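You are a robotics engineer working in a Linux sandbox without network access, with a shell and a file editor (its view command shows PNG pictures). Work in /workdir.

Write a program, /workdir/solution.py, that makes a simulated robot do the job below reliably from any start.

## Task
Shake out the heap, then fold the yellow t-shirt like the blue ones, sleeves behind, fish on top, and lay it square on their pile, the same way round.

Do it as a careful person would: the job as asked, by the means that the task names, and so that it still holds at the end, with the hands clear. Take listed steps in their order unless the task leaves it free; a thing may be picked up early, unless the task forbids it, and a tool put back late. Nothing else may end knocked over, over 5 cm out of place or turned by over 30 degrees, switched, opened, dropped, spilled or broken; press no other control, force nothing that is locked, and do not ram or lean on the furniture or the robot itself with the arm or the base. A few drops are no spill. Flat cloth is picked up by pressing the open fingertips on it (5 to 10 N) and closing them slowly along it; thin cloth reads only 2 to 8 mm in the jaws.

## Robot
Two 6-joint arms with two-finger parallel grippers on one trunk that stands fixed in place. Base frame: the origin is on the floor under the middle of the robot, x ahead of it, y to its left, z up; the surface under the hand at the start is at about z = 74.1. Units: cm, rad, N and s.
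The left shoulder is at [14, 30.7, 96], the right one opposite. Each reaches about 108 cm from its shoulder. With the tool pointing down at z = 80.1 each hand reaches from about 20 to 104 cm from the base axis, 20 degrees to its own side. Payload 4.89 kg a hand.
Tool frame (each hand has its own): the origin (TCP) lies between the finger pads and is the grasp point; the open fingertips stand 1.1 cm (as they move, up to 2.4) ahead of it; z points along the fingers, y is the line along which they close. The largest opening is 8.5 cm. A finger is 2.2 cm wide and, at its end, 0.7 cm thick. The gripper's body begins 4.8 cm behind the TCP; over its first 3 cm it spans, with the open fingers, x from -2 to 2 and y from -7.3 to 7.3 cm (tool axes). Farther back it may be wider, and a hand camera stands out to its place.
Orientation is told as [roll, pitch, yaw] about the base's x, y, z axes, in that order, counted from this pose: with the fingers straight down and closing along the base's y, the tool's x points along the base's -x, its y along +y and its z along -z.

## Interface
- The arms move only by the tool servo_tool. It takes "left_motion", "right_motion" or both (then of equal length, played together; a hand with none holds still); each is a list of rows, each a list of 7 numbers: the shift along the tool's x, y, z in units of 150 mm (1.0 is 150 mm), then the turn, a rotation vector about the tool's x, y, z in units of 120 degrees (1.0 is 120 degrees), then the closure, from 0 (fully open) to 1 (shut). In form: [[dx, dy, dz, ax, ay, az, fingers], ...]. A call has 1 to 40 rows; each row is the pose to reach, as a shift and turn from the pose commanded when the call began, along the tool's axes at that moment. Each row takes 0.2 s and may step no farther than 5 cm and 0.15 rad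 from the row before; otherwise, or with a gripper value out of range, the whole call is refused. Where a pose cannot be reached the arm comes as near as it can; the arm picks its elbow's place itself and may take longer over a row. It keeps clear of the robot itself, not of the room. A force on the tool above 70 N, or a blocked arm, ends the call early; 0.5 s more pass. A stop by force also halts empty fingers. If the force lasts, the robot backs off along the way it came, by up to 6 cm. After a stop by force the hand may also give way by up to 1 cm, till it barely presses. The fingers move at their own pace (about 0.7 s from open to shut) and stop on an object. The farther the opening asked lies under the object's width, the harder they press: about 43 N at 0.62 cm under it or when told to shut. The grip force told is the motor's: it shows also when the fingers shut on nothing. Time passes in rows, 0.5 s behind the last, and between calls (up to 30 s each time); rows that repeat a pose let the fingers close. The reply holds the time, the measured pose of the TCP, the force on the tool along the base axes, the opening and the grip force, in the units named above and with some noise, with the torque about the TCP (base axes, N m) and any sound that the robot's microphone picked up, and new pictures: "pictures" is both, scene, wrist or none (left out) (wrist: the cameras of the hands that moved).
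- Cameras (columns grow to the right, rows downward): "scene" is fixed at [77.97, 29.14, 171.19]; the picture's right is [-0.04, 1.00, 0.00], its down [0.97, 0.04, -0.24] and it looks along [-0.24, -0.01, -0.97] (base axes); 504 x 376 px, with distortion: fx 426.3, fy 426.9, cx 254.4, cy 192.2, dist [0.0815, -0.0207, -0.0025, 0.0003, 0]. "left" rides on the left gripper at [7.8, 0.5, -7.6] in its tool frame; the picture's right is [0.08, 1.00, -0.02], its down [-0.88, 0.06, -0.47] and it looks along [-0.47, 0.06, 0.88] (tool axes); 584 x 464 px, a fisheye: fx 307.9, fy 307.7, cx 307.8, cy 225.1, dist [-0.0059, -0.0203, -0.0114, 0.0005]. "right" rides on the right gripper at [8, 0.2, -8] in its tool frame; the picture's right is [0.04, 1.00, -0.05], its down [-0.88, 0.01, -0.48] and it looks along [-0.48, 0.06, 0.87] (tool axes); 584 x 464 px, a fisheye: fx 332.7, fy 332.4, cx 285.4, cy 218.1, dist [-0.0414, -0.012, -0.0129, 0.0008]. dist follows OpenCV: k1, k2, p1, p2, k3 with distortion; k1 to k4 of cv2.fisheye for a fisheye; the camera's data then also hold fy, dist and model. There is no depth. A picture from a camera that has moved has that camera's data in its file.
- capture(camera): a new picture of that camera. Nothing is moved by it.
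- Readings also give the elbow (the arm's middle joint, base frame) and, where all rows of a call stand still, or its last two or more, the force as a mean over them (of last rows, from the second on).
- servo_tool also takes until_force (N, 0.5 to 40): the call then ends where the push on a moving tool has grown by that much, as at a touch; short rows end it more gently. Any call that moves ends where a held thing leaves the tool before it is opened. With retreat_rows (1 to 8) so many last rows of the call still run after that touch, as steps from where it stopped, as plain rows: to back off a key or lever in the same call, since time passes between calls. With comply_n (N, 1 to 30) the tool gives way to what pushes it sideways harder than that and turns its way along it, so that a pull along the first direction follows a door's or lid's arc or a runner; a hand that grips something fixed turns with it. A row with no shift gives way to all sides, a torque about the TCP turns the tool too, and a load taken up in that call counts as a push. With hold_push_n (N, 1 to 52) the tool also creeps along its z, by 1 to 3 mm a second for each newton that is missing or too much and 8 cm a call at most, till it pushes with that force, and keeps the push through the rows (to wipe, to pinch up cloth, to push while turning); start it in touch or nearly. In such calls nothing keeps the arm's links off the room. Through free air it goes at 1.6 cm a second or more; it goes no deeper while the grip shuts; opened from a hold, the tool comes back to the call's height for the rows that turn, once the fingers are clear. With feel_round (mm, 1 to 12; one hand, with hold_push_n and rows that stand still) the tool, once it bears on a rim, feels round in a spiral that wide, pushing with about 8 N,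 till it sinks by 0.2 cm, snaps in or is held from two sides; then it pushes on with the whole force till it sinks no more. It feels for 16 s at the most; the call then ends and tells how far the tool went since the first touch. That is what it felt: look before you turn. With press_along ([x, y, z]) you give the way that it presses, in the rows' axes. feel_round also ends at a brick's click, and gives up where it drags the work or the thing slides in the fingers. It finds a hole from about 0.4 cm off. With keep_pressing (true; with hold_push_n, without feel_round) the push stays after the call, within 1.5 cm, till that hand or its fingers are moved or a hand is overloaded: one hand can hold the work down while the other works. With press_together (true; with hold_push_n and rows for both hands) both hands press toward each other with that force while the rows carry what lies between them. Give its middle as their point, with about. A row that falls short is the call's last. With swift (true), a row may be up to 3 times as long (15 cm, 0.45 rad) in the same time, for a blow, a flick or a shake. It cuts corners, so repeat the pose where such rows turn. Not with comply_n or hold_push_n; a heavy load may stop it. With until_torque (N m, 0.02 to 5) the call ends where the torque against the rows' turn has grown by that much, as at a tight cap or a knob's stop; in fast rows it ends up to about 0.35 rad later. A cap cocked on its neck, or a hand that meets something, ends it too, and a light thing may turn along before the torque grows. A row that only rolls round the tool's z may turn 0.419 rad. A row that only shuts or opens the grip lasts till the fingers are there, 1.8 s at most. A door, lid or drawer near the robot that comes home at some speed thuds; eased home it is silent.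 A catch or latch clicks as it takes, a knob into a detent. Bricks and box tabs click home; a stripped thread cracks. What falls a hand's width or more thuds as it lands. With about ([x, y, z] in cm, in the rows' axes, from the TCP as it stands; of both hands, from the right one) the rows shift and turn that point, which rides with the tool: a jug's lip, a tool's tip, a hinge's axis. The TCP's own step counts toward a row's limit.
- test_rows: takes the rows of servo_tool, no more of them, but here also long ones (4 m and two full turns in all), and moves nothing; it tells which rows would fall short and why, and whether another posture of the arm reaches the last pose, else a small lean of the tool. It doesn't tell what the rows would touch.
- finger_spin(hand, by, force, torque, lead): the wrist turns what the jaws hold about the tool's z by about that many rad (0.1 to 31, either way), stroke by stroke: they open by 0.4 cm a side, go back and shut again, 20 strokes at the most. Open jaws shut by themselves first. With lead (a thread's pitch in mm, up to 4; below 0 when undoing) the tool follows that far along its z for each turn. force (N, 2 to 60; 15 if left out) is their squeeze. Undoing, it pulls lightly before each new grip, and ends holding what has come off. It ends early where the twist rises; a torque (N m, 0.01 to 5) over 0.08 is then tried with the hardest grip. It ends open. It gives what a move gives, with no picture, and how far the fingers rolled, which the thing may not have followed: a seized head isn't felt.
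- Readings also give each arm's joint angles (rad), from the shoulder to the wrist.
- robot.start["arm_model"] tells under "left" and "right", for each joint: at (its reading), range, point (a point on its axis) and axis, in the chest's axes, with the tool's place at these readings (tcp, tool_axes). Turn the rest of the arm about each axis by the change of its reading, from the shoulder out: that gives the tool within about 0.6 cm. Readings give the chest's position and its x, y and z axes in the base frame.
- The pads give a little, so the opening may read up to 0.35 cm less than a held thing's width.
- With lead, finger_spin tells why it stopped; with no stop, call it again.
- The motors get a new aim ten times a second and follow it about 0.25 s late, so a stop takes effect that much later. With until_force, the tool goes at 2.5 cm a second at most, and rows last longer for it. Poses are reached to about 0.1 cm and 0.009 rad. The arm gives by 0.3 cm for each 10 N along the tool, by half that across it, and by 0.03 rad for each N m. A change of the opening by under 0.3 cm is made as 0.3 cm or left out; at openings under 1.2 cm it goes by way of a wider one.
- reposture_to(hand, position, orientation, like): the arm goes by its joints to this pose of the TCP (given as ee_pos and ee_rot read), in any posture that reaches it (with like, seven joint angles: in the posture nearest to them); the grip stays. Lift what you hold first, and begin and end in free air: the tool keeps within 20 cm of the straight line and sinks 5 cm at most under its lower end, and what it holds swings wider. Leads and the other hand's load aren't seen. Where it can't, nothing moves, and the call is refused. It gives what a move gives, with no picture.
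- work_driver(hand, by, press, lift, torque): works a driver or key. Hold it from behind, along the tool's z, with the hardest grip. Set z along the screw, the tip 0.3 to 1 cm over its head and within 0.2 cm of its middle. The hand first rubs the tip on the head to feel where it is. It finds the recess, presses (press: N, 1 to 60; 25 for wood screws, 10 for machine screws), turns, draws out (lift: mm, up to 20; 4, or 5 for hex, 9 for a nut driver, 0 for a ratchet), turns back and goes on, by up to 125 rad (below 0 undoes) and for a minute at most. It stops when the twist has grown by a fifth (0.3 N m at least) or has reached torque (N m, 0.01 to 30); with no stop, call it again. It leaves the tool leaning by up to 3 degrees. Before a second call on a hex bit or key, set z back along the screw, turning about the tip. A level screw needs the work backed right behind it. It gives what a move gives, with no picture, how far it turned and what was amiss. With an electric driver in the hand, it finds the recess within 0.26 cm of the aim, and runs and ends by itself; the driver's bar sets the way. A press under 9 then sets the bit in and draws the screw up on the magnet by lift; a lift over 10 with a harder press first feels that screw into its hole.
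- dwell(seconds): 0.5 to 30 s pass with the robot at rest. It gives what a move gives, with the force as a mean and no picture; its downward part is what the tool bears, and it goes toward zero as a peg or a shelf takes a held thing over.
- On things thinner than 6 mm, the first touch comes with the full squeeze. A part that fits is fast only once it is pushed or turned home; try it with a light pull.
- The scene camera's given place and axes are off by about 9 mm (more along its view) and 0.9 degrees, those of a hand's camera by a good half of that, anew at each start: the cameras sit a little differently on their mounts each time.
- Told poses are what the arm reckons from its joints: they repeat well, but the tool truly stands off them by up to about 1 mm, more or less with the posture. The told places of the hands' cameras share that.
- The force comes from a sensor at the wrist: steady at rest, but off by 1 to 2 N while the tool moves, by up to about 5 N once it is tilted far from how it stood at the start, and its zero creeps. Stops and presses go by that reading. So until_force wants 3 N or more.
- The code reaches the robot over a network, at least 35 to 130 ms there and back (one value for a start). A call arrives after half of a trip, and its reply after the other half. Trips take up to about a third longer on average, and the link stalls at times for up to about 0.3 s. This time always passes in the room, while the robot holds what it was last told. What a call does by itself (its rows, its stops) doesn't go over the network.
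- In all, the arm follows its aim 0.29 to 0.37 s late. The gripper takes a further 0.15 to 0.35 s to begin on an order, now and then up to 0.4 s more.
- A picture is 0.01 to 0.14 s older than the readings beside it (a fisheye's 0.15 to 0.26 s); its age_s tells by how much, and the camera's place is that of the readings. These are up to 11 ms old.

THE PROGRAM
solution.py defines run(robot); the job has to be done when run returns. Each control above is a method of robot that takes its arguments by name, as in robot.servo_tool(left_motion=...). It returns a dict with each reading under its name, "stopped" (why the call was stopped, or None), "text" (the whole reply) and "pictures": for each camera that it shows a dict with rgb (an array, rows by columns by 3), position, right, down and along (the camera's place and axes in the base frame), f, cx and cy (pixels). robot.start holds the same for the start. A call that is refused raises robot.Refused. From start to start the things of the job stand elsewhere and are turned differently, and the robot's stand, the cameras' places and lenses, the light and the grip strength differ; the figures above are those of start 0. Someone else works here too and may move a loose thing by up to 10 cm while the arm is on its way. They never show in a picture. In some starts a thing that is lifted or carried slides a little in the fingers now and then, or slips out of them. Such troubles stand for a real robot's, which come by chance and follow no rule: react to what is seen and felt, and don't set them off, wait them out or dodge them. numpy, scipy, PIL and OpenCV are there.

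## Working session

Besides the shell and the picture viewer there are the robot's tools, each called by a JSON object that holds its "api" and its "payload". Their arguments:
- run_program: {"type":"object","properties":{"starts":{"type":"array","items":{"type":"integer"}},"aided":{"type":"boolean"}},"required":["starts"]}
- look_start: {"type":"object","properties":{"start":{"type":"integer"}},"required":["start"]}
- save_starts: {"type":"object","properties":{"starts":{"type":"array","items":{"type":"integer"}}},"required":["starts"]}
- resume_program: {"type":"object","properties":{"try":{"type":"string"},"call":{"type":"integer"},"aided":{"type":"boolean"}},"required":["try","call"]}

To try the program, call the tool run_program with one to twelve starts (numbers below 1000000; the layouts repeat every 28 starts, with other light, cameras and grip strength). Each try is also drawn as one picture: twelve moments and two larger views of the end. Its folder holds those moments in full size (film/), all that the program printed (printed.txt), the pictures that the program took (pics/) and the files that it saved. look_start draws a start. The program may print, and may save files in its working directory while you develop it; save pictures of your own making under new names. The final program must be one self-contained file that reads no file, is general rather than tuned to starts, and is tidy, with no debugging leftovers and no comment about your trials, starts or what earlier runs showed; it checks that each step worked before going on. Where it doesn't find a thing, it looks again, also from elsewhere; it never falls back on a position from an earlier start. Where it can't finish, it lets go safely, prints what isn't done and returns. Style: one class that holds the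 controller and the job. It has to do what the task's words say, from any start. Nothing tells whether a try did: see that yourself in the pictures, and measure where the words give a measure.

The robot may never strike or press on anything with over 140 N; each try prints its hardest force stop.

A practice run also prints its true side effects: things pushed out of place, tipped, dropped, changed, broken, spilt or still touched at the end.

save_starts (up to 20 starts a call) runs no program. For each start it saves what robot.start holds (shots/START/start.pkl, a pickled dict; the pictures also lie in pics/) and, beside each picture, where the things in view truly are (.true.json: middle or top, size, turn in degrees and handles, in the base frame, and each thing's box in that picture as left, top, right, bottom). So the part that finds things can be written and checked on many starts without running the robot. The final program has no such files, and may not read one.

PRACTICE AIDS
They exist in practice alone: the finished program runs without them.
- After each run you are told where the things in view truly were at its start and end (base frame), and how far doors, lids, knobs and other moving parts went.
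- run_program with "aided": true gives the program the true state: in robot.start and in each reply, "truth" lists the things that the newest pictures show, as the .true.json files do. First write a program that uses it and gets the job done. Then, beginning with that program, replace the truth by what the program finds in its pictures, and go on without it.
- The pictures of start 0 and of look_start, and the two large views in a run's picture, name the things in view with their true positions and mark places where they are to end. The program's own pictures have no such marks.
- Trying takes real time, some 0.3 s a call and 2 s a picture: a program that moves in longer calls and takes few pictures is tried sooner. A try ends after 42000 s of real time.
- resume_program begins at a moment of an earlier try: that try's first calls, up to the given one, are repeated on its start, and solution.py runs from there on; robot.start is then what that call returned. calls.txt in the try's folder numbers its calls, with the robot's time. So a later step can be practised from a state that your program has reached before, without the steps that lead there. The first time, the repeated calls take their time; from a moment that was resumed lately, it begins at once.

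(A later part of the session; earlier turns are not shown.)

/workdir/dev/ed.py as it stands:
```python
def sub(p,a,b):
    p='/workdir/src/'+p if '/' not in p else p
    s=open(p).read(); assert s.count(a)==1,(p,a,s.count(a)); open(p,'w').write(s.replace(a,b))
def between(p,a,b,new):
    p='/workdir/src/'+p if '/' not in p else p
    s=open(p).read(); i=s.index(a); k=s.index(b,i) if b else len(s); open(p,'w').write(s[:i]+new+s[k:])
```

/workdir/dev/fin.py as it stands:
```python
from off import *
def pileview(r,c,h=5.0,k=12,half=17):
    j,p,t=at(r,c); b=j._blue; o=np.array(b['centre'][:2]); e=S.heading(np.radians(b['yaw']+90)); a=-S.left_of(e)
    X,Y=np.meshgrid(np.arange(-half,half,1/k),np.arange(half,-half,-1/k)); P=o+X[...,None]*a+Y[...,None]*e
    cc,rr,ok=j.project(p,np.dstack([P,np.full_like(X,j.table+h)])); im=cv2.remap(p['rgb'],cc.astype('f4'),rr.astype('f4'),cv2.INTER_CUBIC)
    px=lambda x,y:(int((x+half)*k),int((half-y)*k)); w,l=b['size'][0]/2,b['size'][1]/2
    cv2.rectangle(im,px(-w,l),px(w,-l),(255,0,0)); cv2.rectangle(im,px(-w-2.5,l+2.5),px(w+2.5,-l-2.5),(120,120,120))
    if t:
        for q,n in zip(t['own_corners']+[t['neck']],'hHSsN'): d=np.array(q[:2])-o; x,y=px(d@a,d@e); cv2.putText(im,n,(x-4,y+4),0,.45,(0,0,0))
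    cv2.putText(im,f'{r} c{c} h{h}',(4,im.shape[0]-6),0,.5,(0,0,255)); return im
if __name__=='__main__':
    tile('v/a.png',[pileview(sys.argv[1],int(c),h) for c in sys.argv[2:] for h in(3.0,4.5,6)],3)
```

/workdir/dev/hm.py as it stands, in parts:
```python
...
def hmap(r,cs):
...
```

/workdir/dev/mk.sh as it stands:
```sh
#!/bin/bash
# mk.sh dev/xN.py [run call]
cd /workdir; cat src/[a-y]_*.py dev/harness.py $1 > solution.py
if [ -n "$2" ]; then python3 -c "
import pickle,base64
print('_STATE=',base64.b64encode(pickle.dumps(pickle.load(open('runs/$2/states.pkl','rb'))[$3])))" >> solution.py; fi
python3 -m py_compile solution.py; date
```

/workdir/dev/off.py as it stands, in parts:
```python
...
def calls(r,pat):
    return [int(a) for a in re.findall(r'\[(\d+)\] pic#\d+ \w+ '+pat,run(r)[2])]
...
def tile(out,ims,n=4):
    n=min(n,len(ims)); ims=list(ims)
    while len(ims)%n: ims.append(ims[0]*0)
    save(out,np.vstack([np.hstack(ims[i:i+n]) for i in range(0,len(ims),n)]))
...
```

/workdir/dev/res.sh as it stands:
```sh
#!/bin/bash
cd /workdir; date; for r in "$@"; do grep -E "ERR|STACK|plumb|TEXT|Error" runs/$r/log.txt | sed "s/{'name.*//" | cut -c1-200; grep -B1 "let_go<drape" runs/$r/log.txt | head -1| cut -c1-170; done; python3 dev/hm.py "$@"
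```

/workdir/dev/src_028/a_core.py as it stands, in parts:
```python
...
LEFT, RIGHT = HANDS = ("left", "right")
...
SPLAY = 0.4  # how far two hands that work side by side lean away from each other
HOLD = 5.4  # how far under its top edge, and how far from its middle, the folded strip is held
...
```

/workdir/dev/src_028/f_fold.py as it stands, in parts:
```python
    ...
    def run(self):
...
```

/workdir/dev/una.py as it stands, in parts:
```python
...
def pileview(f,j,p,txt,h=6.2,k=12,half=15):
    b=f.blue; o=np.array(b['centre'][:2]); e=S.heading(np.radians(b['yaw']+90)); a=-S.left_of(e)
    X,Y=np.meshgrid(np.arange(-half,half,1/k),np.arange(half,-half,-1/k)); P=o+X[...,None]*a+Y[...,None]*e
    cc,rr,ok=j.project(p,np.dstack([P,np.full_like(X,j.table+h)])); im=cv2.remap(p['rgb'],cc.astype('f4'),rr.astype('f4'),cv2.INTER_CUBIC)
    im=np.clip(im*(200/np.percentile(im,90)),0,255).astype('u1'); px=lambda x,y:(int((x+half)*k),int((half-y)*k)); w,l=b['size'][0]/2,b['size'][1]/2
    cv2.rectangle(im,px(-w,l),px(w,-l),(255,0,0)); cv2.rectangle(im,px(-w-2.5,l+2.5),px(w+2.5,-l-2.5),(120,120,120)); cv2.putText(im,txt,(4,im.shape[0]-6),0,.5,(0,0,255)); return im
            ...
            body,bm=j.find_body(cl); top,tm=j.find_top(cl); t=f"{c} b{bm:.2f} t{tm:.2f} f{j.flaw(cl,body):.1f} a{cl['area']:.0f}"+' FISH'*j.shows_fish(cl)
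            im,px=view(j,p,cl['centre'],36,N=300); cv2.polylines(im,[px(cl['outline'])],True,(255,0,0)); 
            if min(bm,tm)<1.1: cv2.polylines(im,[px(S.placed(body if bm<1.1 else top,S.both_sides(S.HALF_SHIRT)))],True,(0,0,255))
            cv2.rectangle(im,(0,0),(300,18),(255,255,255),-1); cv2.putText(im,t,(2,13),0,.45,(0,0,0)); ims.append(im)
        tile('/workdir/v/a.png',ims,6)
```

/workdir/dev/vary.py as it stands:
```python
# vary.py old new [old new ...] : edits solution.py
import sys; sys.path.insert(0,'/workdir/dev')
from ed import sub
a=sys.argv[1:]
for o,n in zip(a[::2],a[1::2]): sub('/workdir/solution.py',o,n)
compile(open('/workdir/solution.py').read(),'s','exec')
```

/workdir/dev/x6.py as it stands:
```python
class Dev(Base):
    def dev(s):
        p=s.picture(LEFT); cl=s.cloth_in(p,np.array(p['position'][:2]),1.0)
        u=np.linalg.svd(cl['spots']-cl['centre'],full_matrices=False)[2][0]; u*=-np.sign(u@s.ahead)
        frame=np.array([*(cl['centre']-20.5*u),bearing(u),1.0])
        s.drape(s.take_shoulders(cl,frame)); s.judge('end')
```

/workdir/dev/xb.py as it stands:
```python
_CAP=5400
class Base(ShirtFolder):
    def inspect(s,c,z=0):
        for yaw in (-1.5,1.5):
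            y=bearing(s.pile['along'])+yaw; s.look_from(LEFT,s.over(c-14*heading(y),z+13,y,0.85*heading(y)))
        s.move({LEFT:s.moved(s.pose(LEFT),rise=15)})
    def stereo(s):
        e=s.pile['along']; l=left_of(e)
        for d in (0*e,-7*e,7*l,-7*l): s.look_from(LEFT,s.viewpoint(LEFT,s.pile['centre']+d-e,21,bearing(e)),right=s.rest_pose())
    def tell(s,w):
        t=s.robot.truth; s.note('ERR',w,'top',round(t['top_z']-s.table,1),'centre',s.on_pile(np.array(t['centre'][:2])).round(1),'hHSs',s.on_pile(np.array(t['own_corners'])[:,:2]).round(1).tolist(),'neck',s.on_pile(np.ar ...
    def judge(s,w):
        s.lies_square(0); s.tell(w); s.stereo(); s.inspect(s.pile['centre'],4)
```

```bash
cd /workdir && ls runs | tail -3; dev/res.sh 026_start52 029_start52 030_start52
```

```text
028_start83
030_start52
031_start52
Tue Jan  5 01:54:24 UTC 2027
plumb 3.791360282484322 0.6023580707434004
plumb 1.216583025141273 0.7
plumb 1.0321011555207615 0.7
STACKED [[0.8, -0.1], [0.4, 0.1]] [[1.0, 0.3], [0.9, 0.7]] fill 0.87 bare 0.0 fish 0.9 [0.6 0.1] 
ERR end top 8.1 centre [-0.4 -0.5] hHSs [[-2.2, 5.8], [-3.5, 5.9], [4.2, 2.9], [-1.6, 3.3]] neck [-0.2 10.8] blue [60.7, 5.6, 77.3] -96.0
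plumb 0.4836415102614504 0.07652815240415016
STACKED [[0.6, -0.5], [0.6, 0.3]] [[0.7, 0.2], [0.4, 0.8]] fill 0.91 bare 0.0 fish 0.78 [ 0.9 -0.3] 
ERR end top 7.9 centre [-0.1 -0.3] hHSs [[2.1, 6.3], [-4.3, 6.6], [4.0, 1.3], [-1.9, 2.7]] neck [-0.7 10.6] blue [60.7, 5.6, 77.3] -96.0
026_start52 p5 1.1 p50 2.4 p95 3.4 sd 0.72 slope 0.38 >30: 0.18grep: runs/029_start52/log.txt: No such file or directory
grep: runs/029_start52/log.txt: No such file or directory
Traceback (most recent call last):
  File "/workdir/dev/hm.py", line 20, in <module>
    cs=calls(r,'stereo'); ins=calls(r,'inspect')
  File "/workdir/dev/off.py", line 14, in calls
    return [int(a) for a in re.findall(r'\[(\d+)\] pic#\d+ \w+ '+pat,run(r)[2])]
                                                                     ~~~^^^
  File "/workdir/dev/off.py", line 11, in run
    _c[r]=(pickle.load(open(r+'/states.pkl','rb')),files,open(r+'/log.txt').read())
                       ~~~~^^^^^^^^^^^^^^^^^^^^^^
FileNotFoundError: [Errno 2] No such file or directory: 'runs/029_start52/states.pkl'
```

View /workdir/v/a.png

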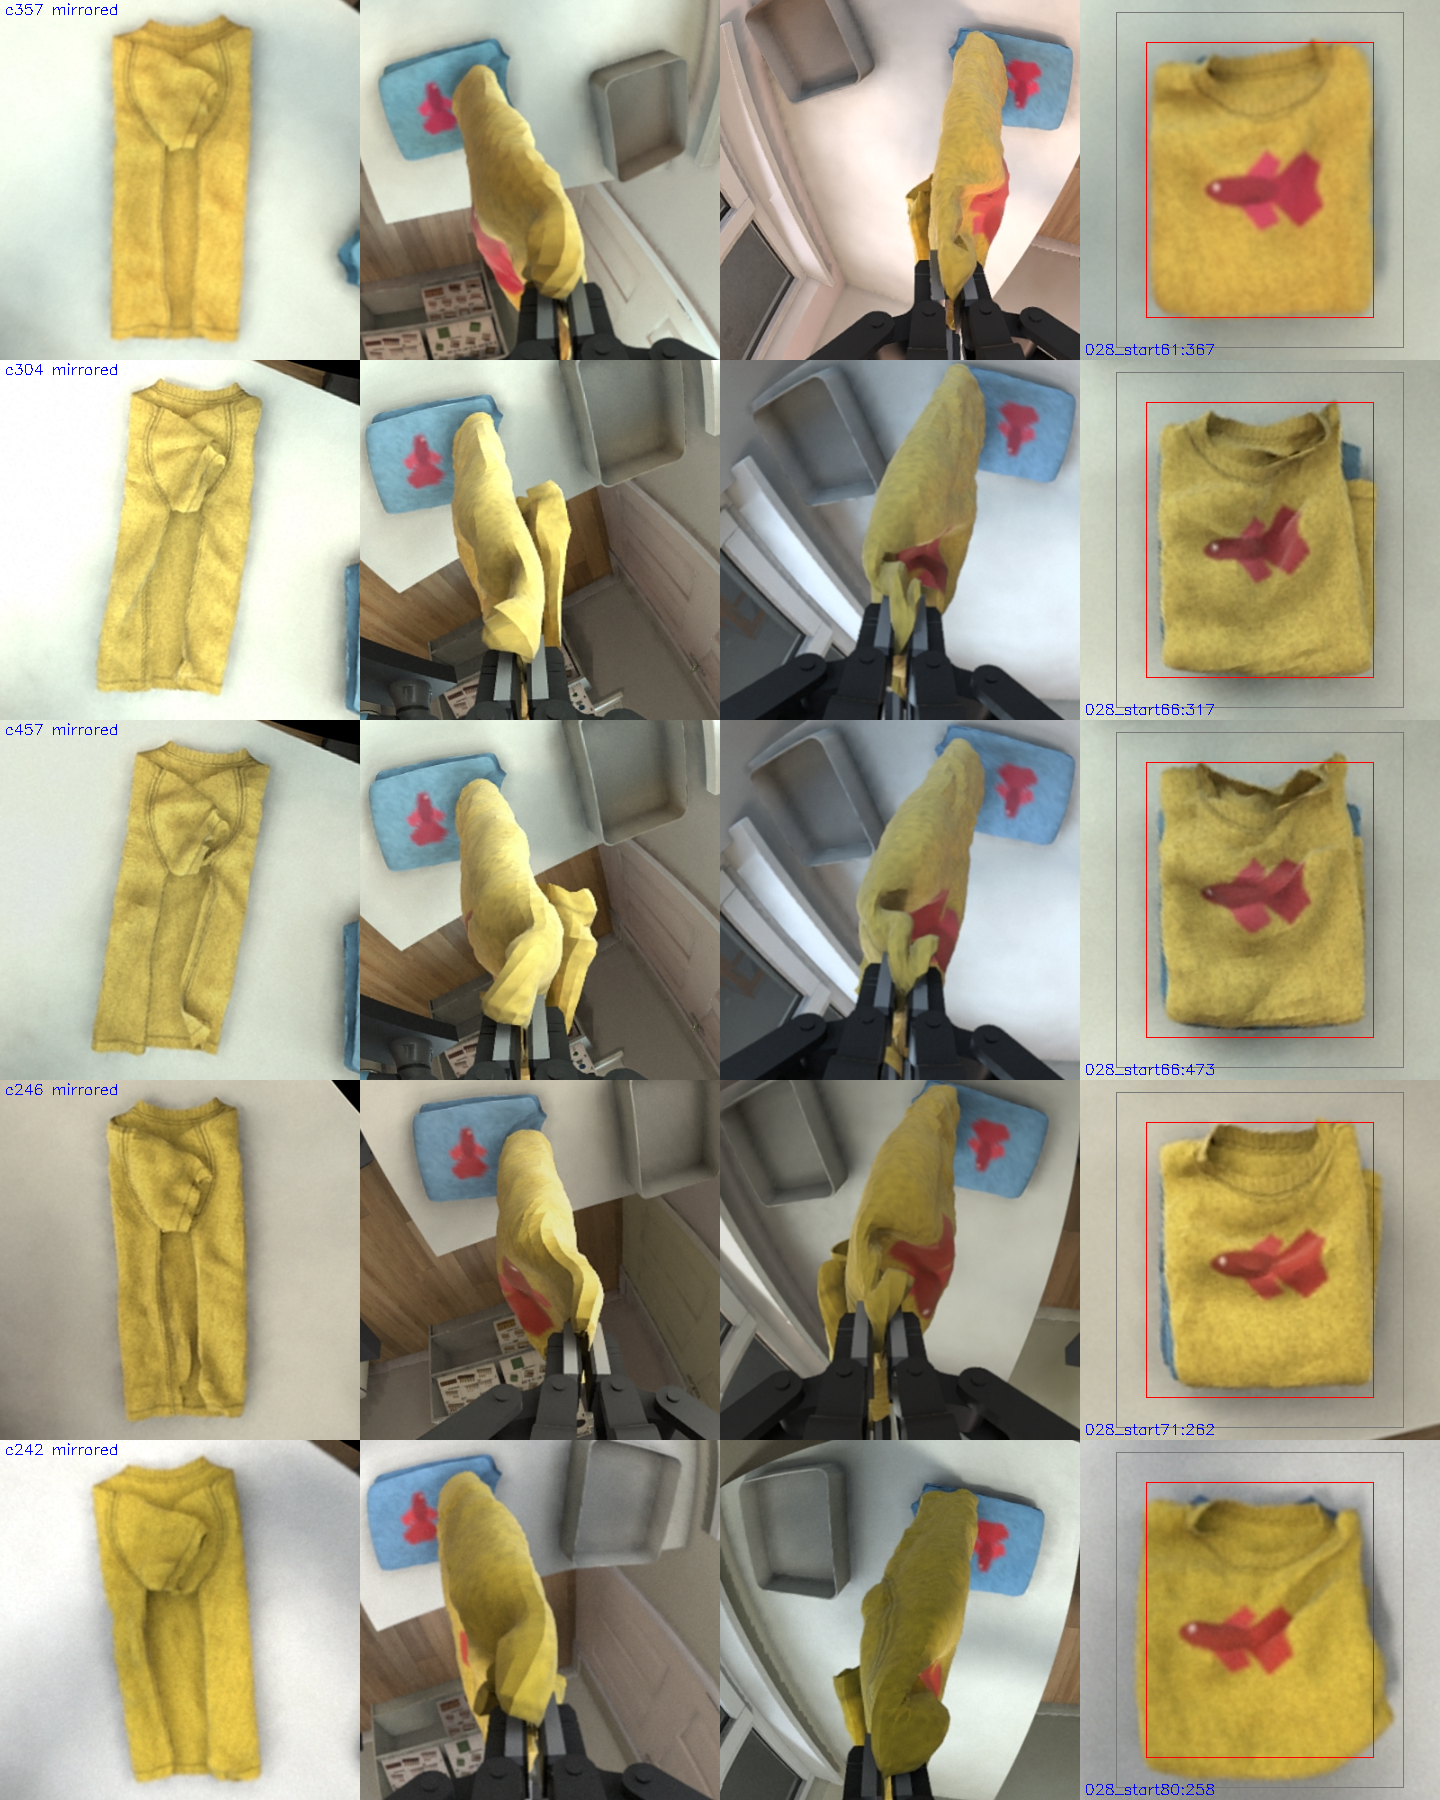

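```bash
cd /workdir && dev/res.sh 030_start52 031_start52
```

```text
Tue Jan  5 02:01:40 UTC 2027
plumb 0.4836415102614504 0.07652815240415016
STACKED [[0.6, -0.5], [0.6, 0.3]] [[0.7, 0.2], [0.4, 0.8]] fill 0.91 bare 0.0 fish 0.78 [ 0.9 -0.3] 
ERR end top 7.9 centre [-0.1 -0.3] hHSs [[2.1, 6.3], [-4.3, 6.6], [4.0, 1.3], [-1.9, 2.7]] neck [-0.7 10.6] blue [60.7, 5.6, 77.3] -96.0
plumb 2.230743336113317 0.44392737268331134
plumb 0.2991596406409416 0.503461408326339
STACKED [[1.3, -1.3], [-0.2, -0.0]] [[1.4, 0.3], [0.9, 0.8]] fill 0.84 bare 0.0 fish 0.71 [ 0.9 -0.2] 
ERR end top 9.2 centre [-0.3  0.2] hHSs [[-0.5, 7.3], [-2.1, 7.5], [3.6, 1.9], [-1.6, 2.8]] neck [-0.4  9.7] blue [60.7, 5.6, 77.3] -96.0
030_start52 p5 1.4 p50 2.2 p95 3.0 sd 0.57 slope 0.34 >30: 0.17
031_start52 p5 1.4 p50 2.6 p95 4.4 sd 0.85 slope 0.47 >30: 0.30
```

View /workdir/v/a.png

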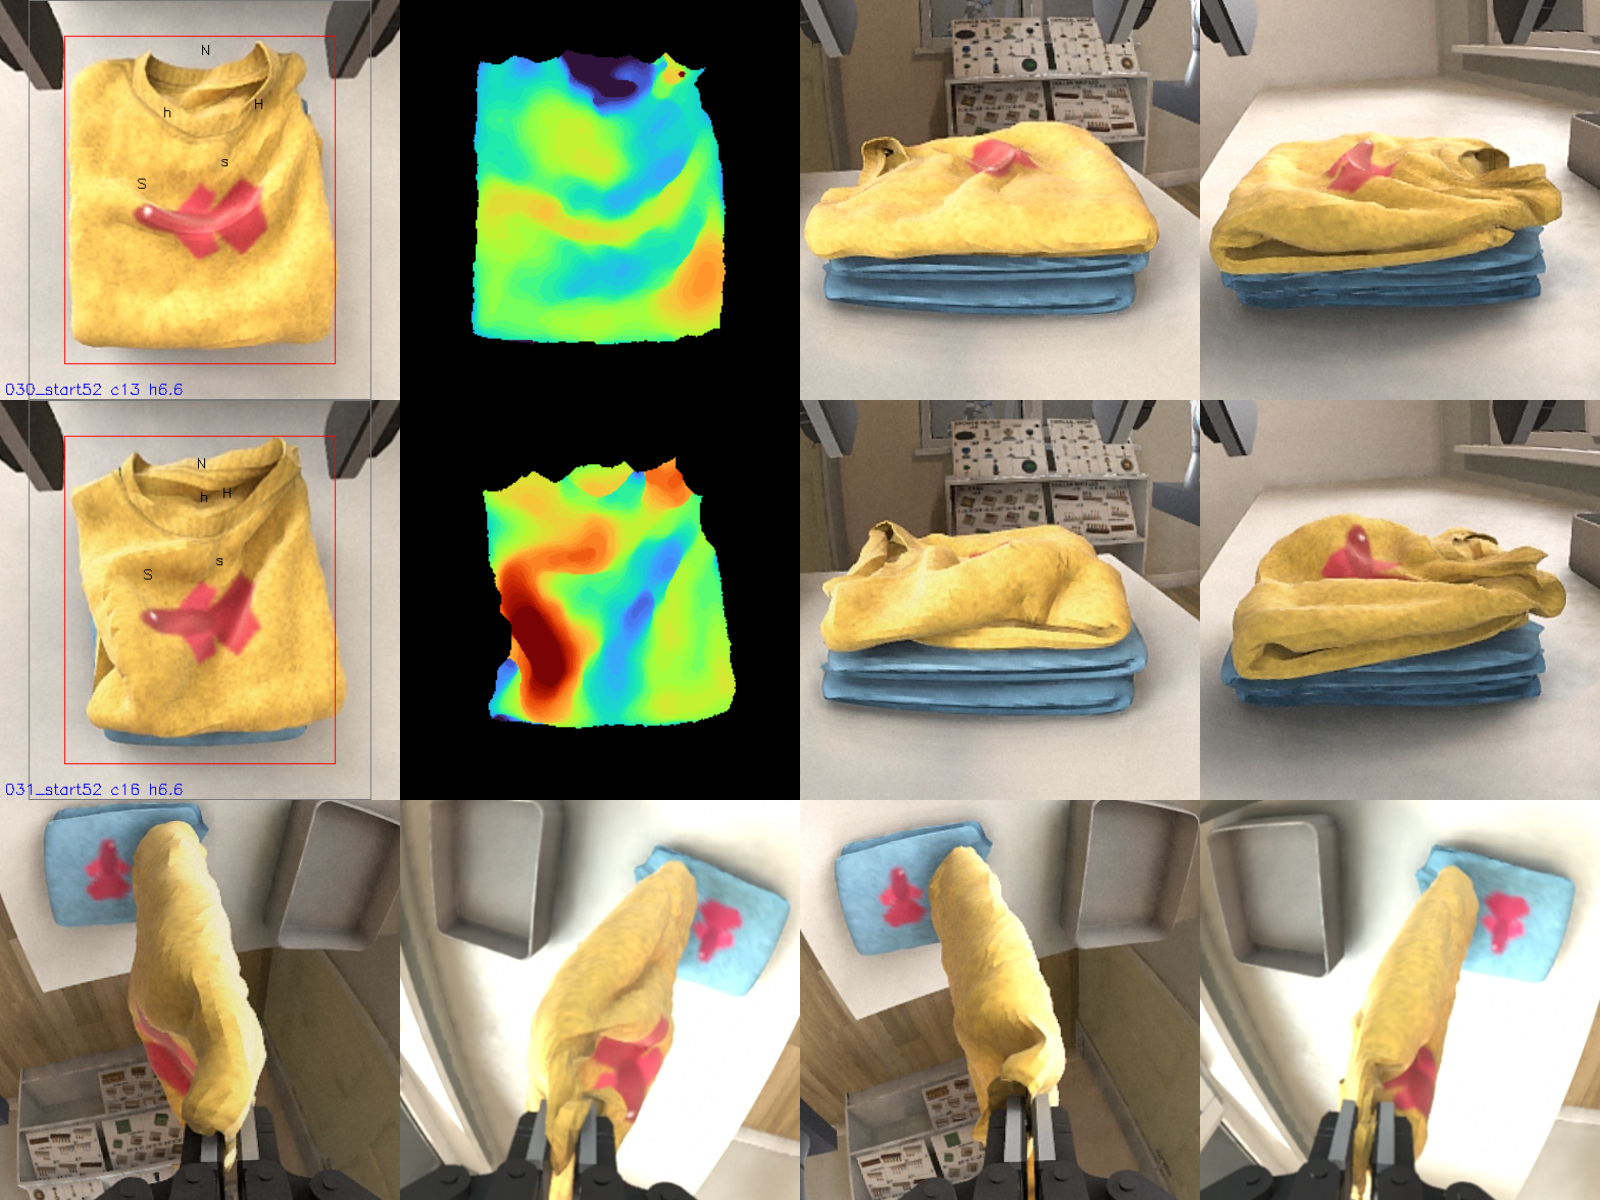

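```bash
cd /workdir && dev/mk.sh "dev/xb.py dev/x6.py" 020_start52 130; python3 dev/vary.py "top - HOLD * (up + splay), -up, HOLD + 0.8" "top - HOLD * (up + splay) - (0.2+0.8*SIDE[hand])*up, -up, HOLD + 1.0+0.8*SIDE[hand]" "tips[RIGHT]) / 2 + 0.25" "tips[RIGHT]) / 2 + 0.85"
```

```text
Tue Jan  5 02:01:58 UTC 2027
```

{"api": "resume_program", "payload": {"try": "020_start52", "call": 130, "aided": true}}

```text
start 52: the program ran to its end; ended at 339 s after 24 calls; force stops 0; side effects: none; picture: runs/032_start52/film.png
truly, at the start (base frame, cm): yellow t-shirt middle [69.3, 42.7, 77.8], its own corners (two of the hem, then the upper outer ends) [[67.4, 44.1, 74.4], [68.8, 38.7, 74.4], [77.0, 41.5, 77.2], [61.9, 42.0, 74.3]], the middle of its top edge [71.1, 38.2, 75.9], 16% lying open; folded blue t-shirt middle [60.7, 5.6, 77.3], turned -96.0 degrees; folded blue t-shirt middle [61.7, 5.4, 75.2], turned -98.0 degrees
truly, at the end (base frame, cm): yellow t-shirt middle [60.4, 5.5, 79.7], its own corners (two of the hem, then the upper outer ends) [[68.5, 5.5, 78.5], [66.3, 0.2, 78.5], [61.4, 7.6, 81.1], [65.0, 5.9, 79.6]], the middle of its top edge [71.9, 6.4, 78.5], 29% lying open; folded blue t-shirt middle [60.7, 5.6, 77.3], turned -96.0 degrees; folded blue t-shirt middle [61.7, 5.4, 75.2], turned -98.0 degrees
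```

```bash
cd /workdir && dev/mk.sh "dev/xb.py dev/x6.py" 020_start52 130; python3 dev/vary.py "top - HOLD * (up + splay), -up, HOLD + 0.8" "top - HOLD * (up + splay) - (-0.1+0.9*SIDE[hand])*up, -up, HOLD + 0.7+0.9*SIDE[hand]" "tips[RIGHT]) / 2 + 0.25" "tips[RIGHT]) / 2 + 0.5" "side * SPLAY * left)" "side * 0.25 * left)"
```

```text
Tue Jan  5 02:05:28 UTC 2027
```

{"api": "resume_program", "payload": {"try": "020_start52", "call": 130, "aided": true}}

```text
start 52: the program ran to its end; ended at 341 s after 27 calls; force stops 0; side effects: none; picture: runs/033_start52/film.png
truly, at the start (base frame, cm): yellow t-shirt middle [69.3, 42.7, 77.8], its own corners (two of the hem, then the upper outer ends) [[67.4, 44.1, 74.4], [68.8, 38.7, 74.4], [77.0, 41.5, 77.2], [61.9, 42.0, 74.3]], the middle of its top edge [71.1, 38.2, 75.9], 16% lying open; folded blue t-shirt middle [60.7, 5.6, 77.3], turned -96.0 degrees; folded blue t-shirt middle [61.7, 5.4, 75.2], turned -98.0 degrees
truly, at the end (base frame, cm): yellow t-shirt middle [60.2, 5.8, 79.6], its own corners (two of the hem, then the upper outer ends) [[67.4, 7.6, 78.5], [66.6, 1.2, 78.5], [62.3, 8.9, 80.2], [62.9, 3.7, 79.0]], the middle of its top edge [72.2, 5.1, 78.4], 29% lying open; folded blue t-shirt middle [60.7, 5.6, 77.3], turned -96.0 degrees; folded blue t-shirt middle [61.7, 5.4, 75.2], turned -98.0 degrees
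```

```bash
cd /workdir && ls runs | tail -2; dev/res.sh $(ls runs | tail -2)
```

```text
032_start52
033_start52
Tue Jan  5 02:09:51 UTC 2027
plumb 0.0 0.0
STACKED [[1.8, -0.7], [1.0, 1.1]] [[1.2, 0.3], [0.5, 1.4]] fill 0.87 bare 0.0 fish 0.86 [ 1.4 -0.2] 
ERR end top 8.0 centre [-0.2 -0.2] hHSs [[0.4, 7.9], [-5.0, 6.1], [2.0, 0.7], [0.5, 4.4]] neck [ 1.6 11.2] blue [60.7, 5.6, 77.3] -96.0
plumb 1.188670050665241 0.20077247997961722
plumb 0.0 0.20077247997961722
STACKED [[0.7, -0.4], [0.6, 1.3]] [[0.6, 0.1], [0.3, 1.1]] fill 0.91 bare 0.0 fish 0.9 [ 1.4 -0.3] 
ERR end top 8.0 centre [ 0.1 -0.4] hHSs [[2.4, 6.6], [-4.0, 6.3], [3.3, 1.5], [-1.8, 2.4]] neck [ 0.3 11.6] blue [60.7, 5.6, 77.3] -96.0
032_start52 p5 0.9 p50 2.1 p95 3.5 sd 0.84 slope 0.42 >30: 0.23
033_start52 p5 0.6 p50 2.0 p95 3.0 sd 0.67 slope 0.31 >30: 0.11
```

View /workdir/v/a.png

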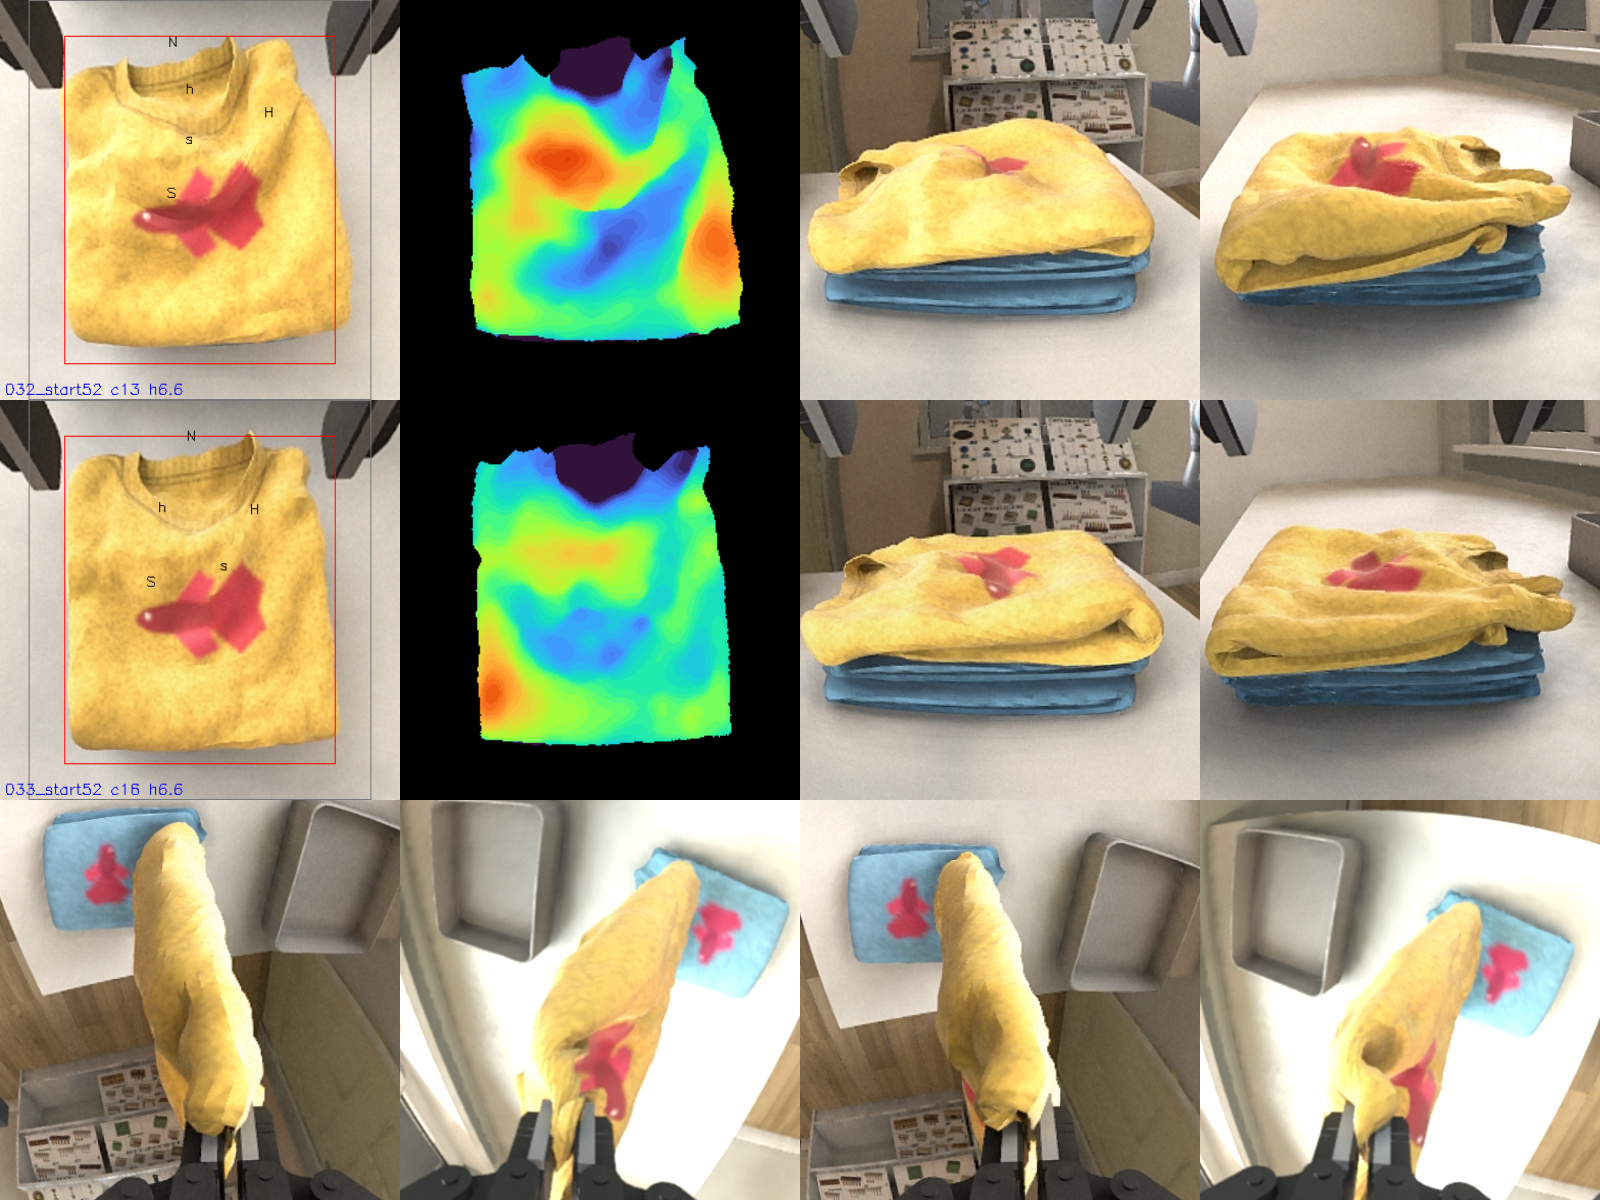

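```bash
cd /workdir && cat > dev/v.sh <<'EOF'
#!/bin/bash
# v.sh run call Ldepth Rdepth stretch pinchsplay drapesplay half
cd /workdir; dev/mk.sh "dev/xb.py dev/x6.py" $1 $2; python3 dev/vary.py "top - HOLD * (up + splay), -up, HOLD + 0.8" "top - $8 * splay - ($3 if hand==LEFT else $4)*up, -up, 0.8+($3 if hand==LEFT else $4)" "tips[RIGHT]) / 2 + 0.25" "tips[RIGHT]) / 2 + $5" "side * SPLAY * left)" "side * $7 * left)" "SPLAY = 0.4" "SPLAY = $6"
EOF
chmod +x dev/v.sh; dev/v.sh 020_start52 130 6.2 4.4 0.4 0.4 0.4 5.4
```

```text
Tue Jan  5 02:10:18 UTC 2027
```

{"api": "resume_program", "payload": {"try": "020_start52", "call": 130, "aided": true}}

```text
start 52: the program ran to its end; ended at 341 s after 27 calls; force stops 0; side effects: none; picture: runs/034_start52/film.png
truly, at the start (base frame, cm): yellow t-shirt middle [69.3, 42.7, 77.8], its own corners (two of the hem, then the upper outer ends) [[67.4, 44.1, 74.4], [68.8, 38.7, 74.4], [77.0, 41.5, 77.2], [61.9, 42.0, 74.3]], the middle of its top edge [71.1, 38.2, 75.9], 16% lying open; folded blue t-shirt middle [60.7, 5.6, 77.3], turned -96.0 degrees; folded blue t-shirt middle [61.7, 5.4, 75.2], turned -98.0 degrees
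truly, at the end (base frame, cm): yellow t-shirt middle [60.1, 5.8, 79.8], its own corners (two of the hem, then the upper outer ends) [[67.5, 6.1, 78.5], [66.7, 2.3, 78.7], [63.4, 9.6, 80.9], [63.2, 3.8, 79.3]], the middle of its top edge [71.7, 4.5, 78.5], 26% lying open; folded blue t-shirt middle [60.7, 5.6, 77.3], turned -96.0 degrees; folded blue t-shirt middle [61.7, 5.4, 75.2], turned -98.0 degrees
```

```bash
cd /workdir && dev/v.sh 020_start52 130 6.2 4.8 0.5 0.55 0.25 5.4
```

```text
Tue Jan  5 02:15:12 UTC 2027
```

{"api": "resume_program", "payload": {"try": "020_start52", "call": 130, "aided": true}}

```text
start 52: the program ran to its end; ended at 339 s after 24 calls; force stops 0; side effects: none; picture: runs/035_start52/film.png
truly, at the start (base frame, cm): yellow t-shirt middle [69.3, 42.7, 77.8], its own corners (two of the hem, then the upper outer ends) [[67.4, 44.1, 74.4], [68.8, 38.7, 74.4], [77.0, 41.5, 77.2], [61.9, 42.0, 74.3]], the middle of its top edge [71.1, 38.2, 75.9], 16% lying open; folded blue t-shirt middle [60.7, 5.6, 77.3], turned -96.0 degrees; folded blue t-shirt middle [61.7, 5.4, 75.2], turned -98.0 degrees
truly, at the end (base frame, cm): yellow t-shirt middle [60.2, 5.0, 79.7], its own corners (two of the hem, then the upper outer ends) [[68.7, 7.7, 78.5], [65.2, -0.1, 78.5], [61.8, 7.2, 80.2], [62.5, 5.2, 78.9]], the middle of its top edge [72.3, 4.2, 78.8], 30% lying open; folded blue t-shirt middle [60.7, 5.6, 77.3], turned -96.0 degrees; folded blue t-shirt middle [61.7, 5.4, 75.2], turned -98.0 degrees
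```

```bash
cd /workdir && dev/v.sh 020_start52 130 6.0 4.2 0.4 0.5 0.3 4.7
```

```text
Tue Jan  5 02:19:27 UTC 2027
```

{"api": "resume_program", "payload": {"try": "020_start52", "call": 130, "aided": true}}

```text
start 52: the program ran to its end; ended at 340 s after 24 calls; force stops 0; side effects: none; picture: runs/036_start52/film.png
truly, at the start (base frame, cm): yellow t-shirt middle [69.3, 42.7, 77.8], its own corners (two of the hem, then the upper outer ends) [[67.4, 44.1, 74.4], [68.8, 38.7, 74.4], [77.0, 41.5, 77.2], [61.9, 42.0, 74.3]], the middle of its top edge [71.1, 38.2, 75.9], 16% lying open; folded blue t-shirt middle [60.7, 5.6, 77.3], turned -96.0 degrees; folded blue t-shirt middle [61.7, 5.4, 75.2], turned -98.0 degrees
truly, at the end (base frame, cm): yellow t-shirt middle [59.6, 6.0, 79.7], its own corners (two of the hem, then the upper outer ends) [[66.0, 7.7, 78.5], [65.9, 1.5, 78.9], [62.6, 9.1, 80.6], [62.5, 4.7, 78.9]], the middle of its top edge [71.4, 4.0, 78.5], 29% lying open; folded blue t-shirt middle [60.7, 5.6, 77.3], turned -96.0 degrees; folded blue t-shirt middle [61.7, 5.4, 75.2], turned -98.0 degrees
```

```bash
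cd /workdir && cat > dev/hs.py <<'EOF'
# hs.py runs... : compact top view + height map
from hm import *
ims=[]; N=280
for r in sys.argv[1:]:
    r=r.replace('runs/',''); cs=calls(r,'stereo'); L=run(r)[2]
    for k in range(0,len(cs)-3,4):
        H,m,rgb=hmap(r,cs[k:k+4]); mi=nd.binary_erosion(m,iterations=8); sl=np.hypot(*np.gradient(nd.gaussian_filter(H,4),.1))[mi]
        pre=L[:L.index(f'[{cs[k]}] pic')]; seg=pre[pre.rindex('grips'):]
        print(r,[round(float(x),1) for x in re.findall(r'plumb (\S+)',seg)],re.findall(r'STACKED ([^{]*)',seg)[0],re.findall(r'top \S+ ',seg.split('ERR')[-1]),'sd %.2f slope %.2f >30 %.2f'%(H[mi].std(),sl.mean(),(sl>.577).mean()),re.findall('TEXT.*',seg))
        col=cv2.applyColorMap(np.clip((H-.5)/4*255,0,255).astype('u1'),cv2.COLORMAP_TURBO)[...,::-1]*m[...,None].astype('u1')
        ims.append(np.vstack([pileview(r,cs[k],6.6,10,14),cv2.resize(col,(N,N))]))
tile('v/a.png',ims,6)
EOF
python3 dev/hs.py $(ls runs | tail -4)
```

```text
033_start52 [1.2, 0.0] [[0.7, -0.4], [0.6, 1.3]] [[0.6, 0.1], [0.3, 1.1]] fill 0.91 bare 0.0 fish 0.9 [ 1.4 -0.3]  ['top 8.0 '] sd 0.67 slope 0.31 >30 0.11 []
034_start52 [1.4, 0.2] [[-0.0, -0.1], [0.0, 0.5]] [[0.3, 0.4], [0.3, 0.9]] fill 0.92 bare 0.0 fish 0.91 [0.6 0.1]  ['top 8.0 '] sd 0.78 slope 0.38 >30 0.16 []
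035_start52 [0.0] [[1.9, -0.1], [0.3, 1.8]] [[0.9, 0.3], [0.3, 1.4]] fill 0.89 bare 0.0 fish 0.76 [ 1.5 -1. ]  ['top 7.7 '] sd 0.83 slope 0.35 >30 0.16 []
036_start52 [-0.1] [[0.5, 0.6], [1.1, 0.7]] [[0.7, 0.2], [0.6, 1.1]] fill 0.89 bare 0.0 fish 0.88 [0.9 0.2]  ['top 7.6 '] sd 0.73 slope 0.33 >30 0.14 []
```

View /workdir/v/a.png

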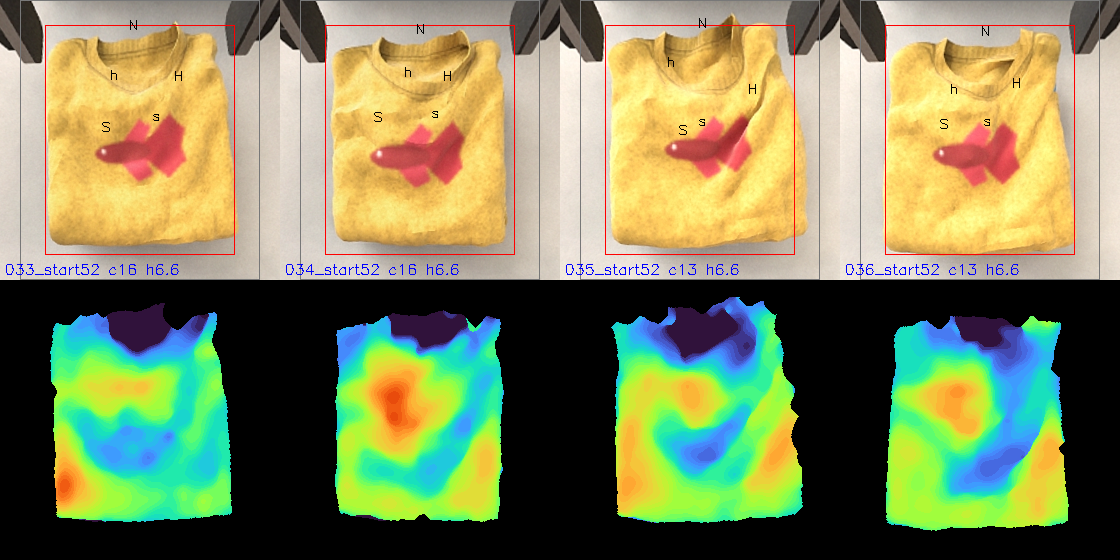

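```bash
cd /workdir && sed -i 's/N=300); cv2/N=220); cv2/; s/(0,0),(300,18)/(0,0),(220,14)/; s/(2,13),0,.45/(2,11),0,.36/' dev/una.py && python3 - <<'EOF'
s=open('/workdir/dev/una.py').read(); i=s.rindex("ims,6)"); open('/workdir/dev/una.py','w').write(s[:i]+"ims,8)\n")
EOF
for n in 82 79 83; do python3 dev/una.py 028_start$n 0 $([ $n = 82 ] && echo 420 || echo 340); cp v/a.png v/u$n.png; done; python3 -c "
import cv2,numpy as np
cv2.imwrite('v/a.png',np.vstack([cv2.imread(f'v/u{n}.png') for n in (79,83)]))"
```

```text
22.608699165444797 18.775803093343967 [87.94942535 37.30565025  2.69159265  1.01840987] [ 0.012 -0.351  0.081  0.004  0.002  0.001] need 1364.9008071319633
21.99941117555243 18.39385761317119 [89.0525764  28.86748026  2.74159265  0.99096447] [-0.164  0.081  0.284 -0.006 -0.007  0.   ] need 1292.3259174690852
22.401675544983135 18.586134199652925 [82.54775462 40.70274382  2.69159265  1.00908448] [-0.278 -0.23  -0.192 -0.004 -0.002 -0.002] need 1340.0189685599123
```

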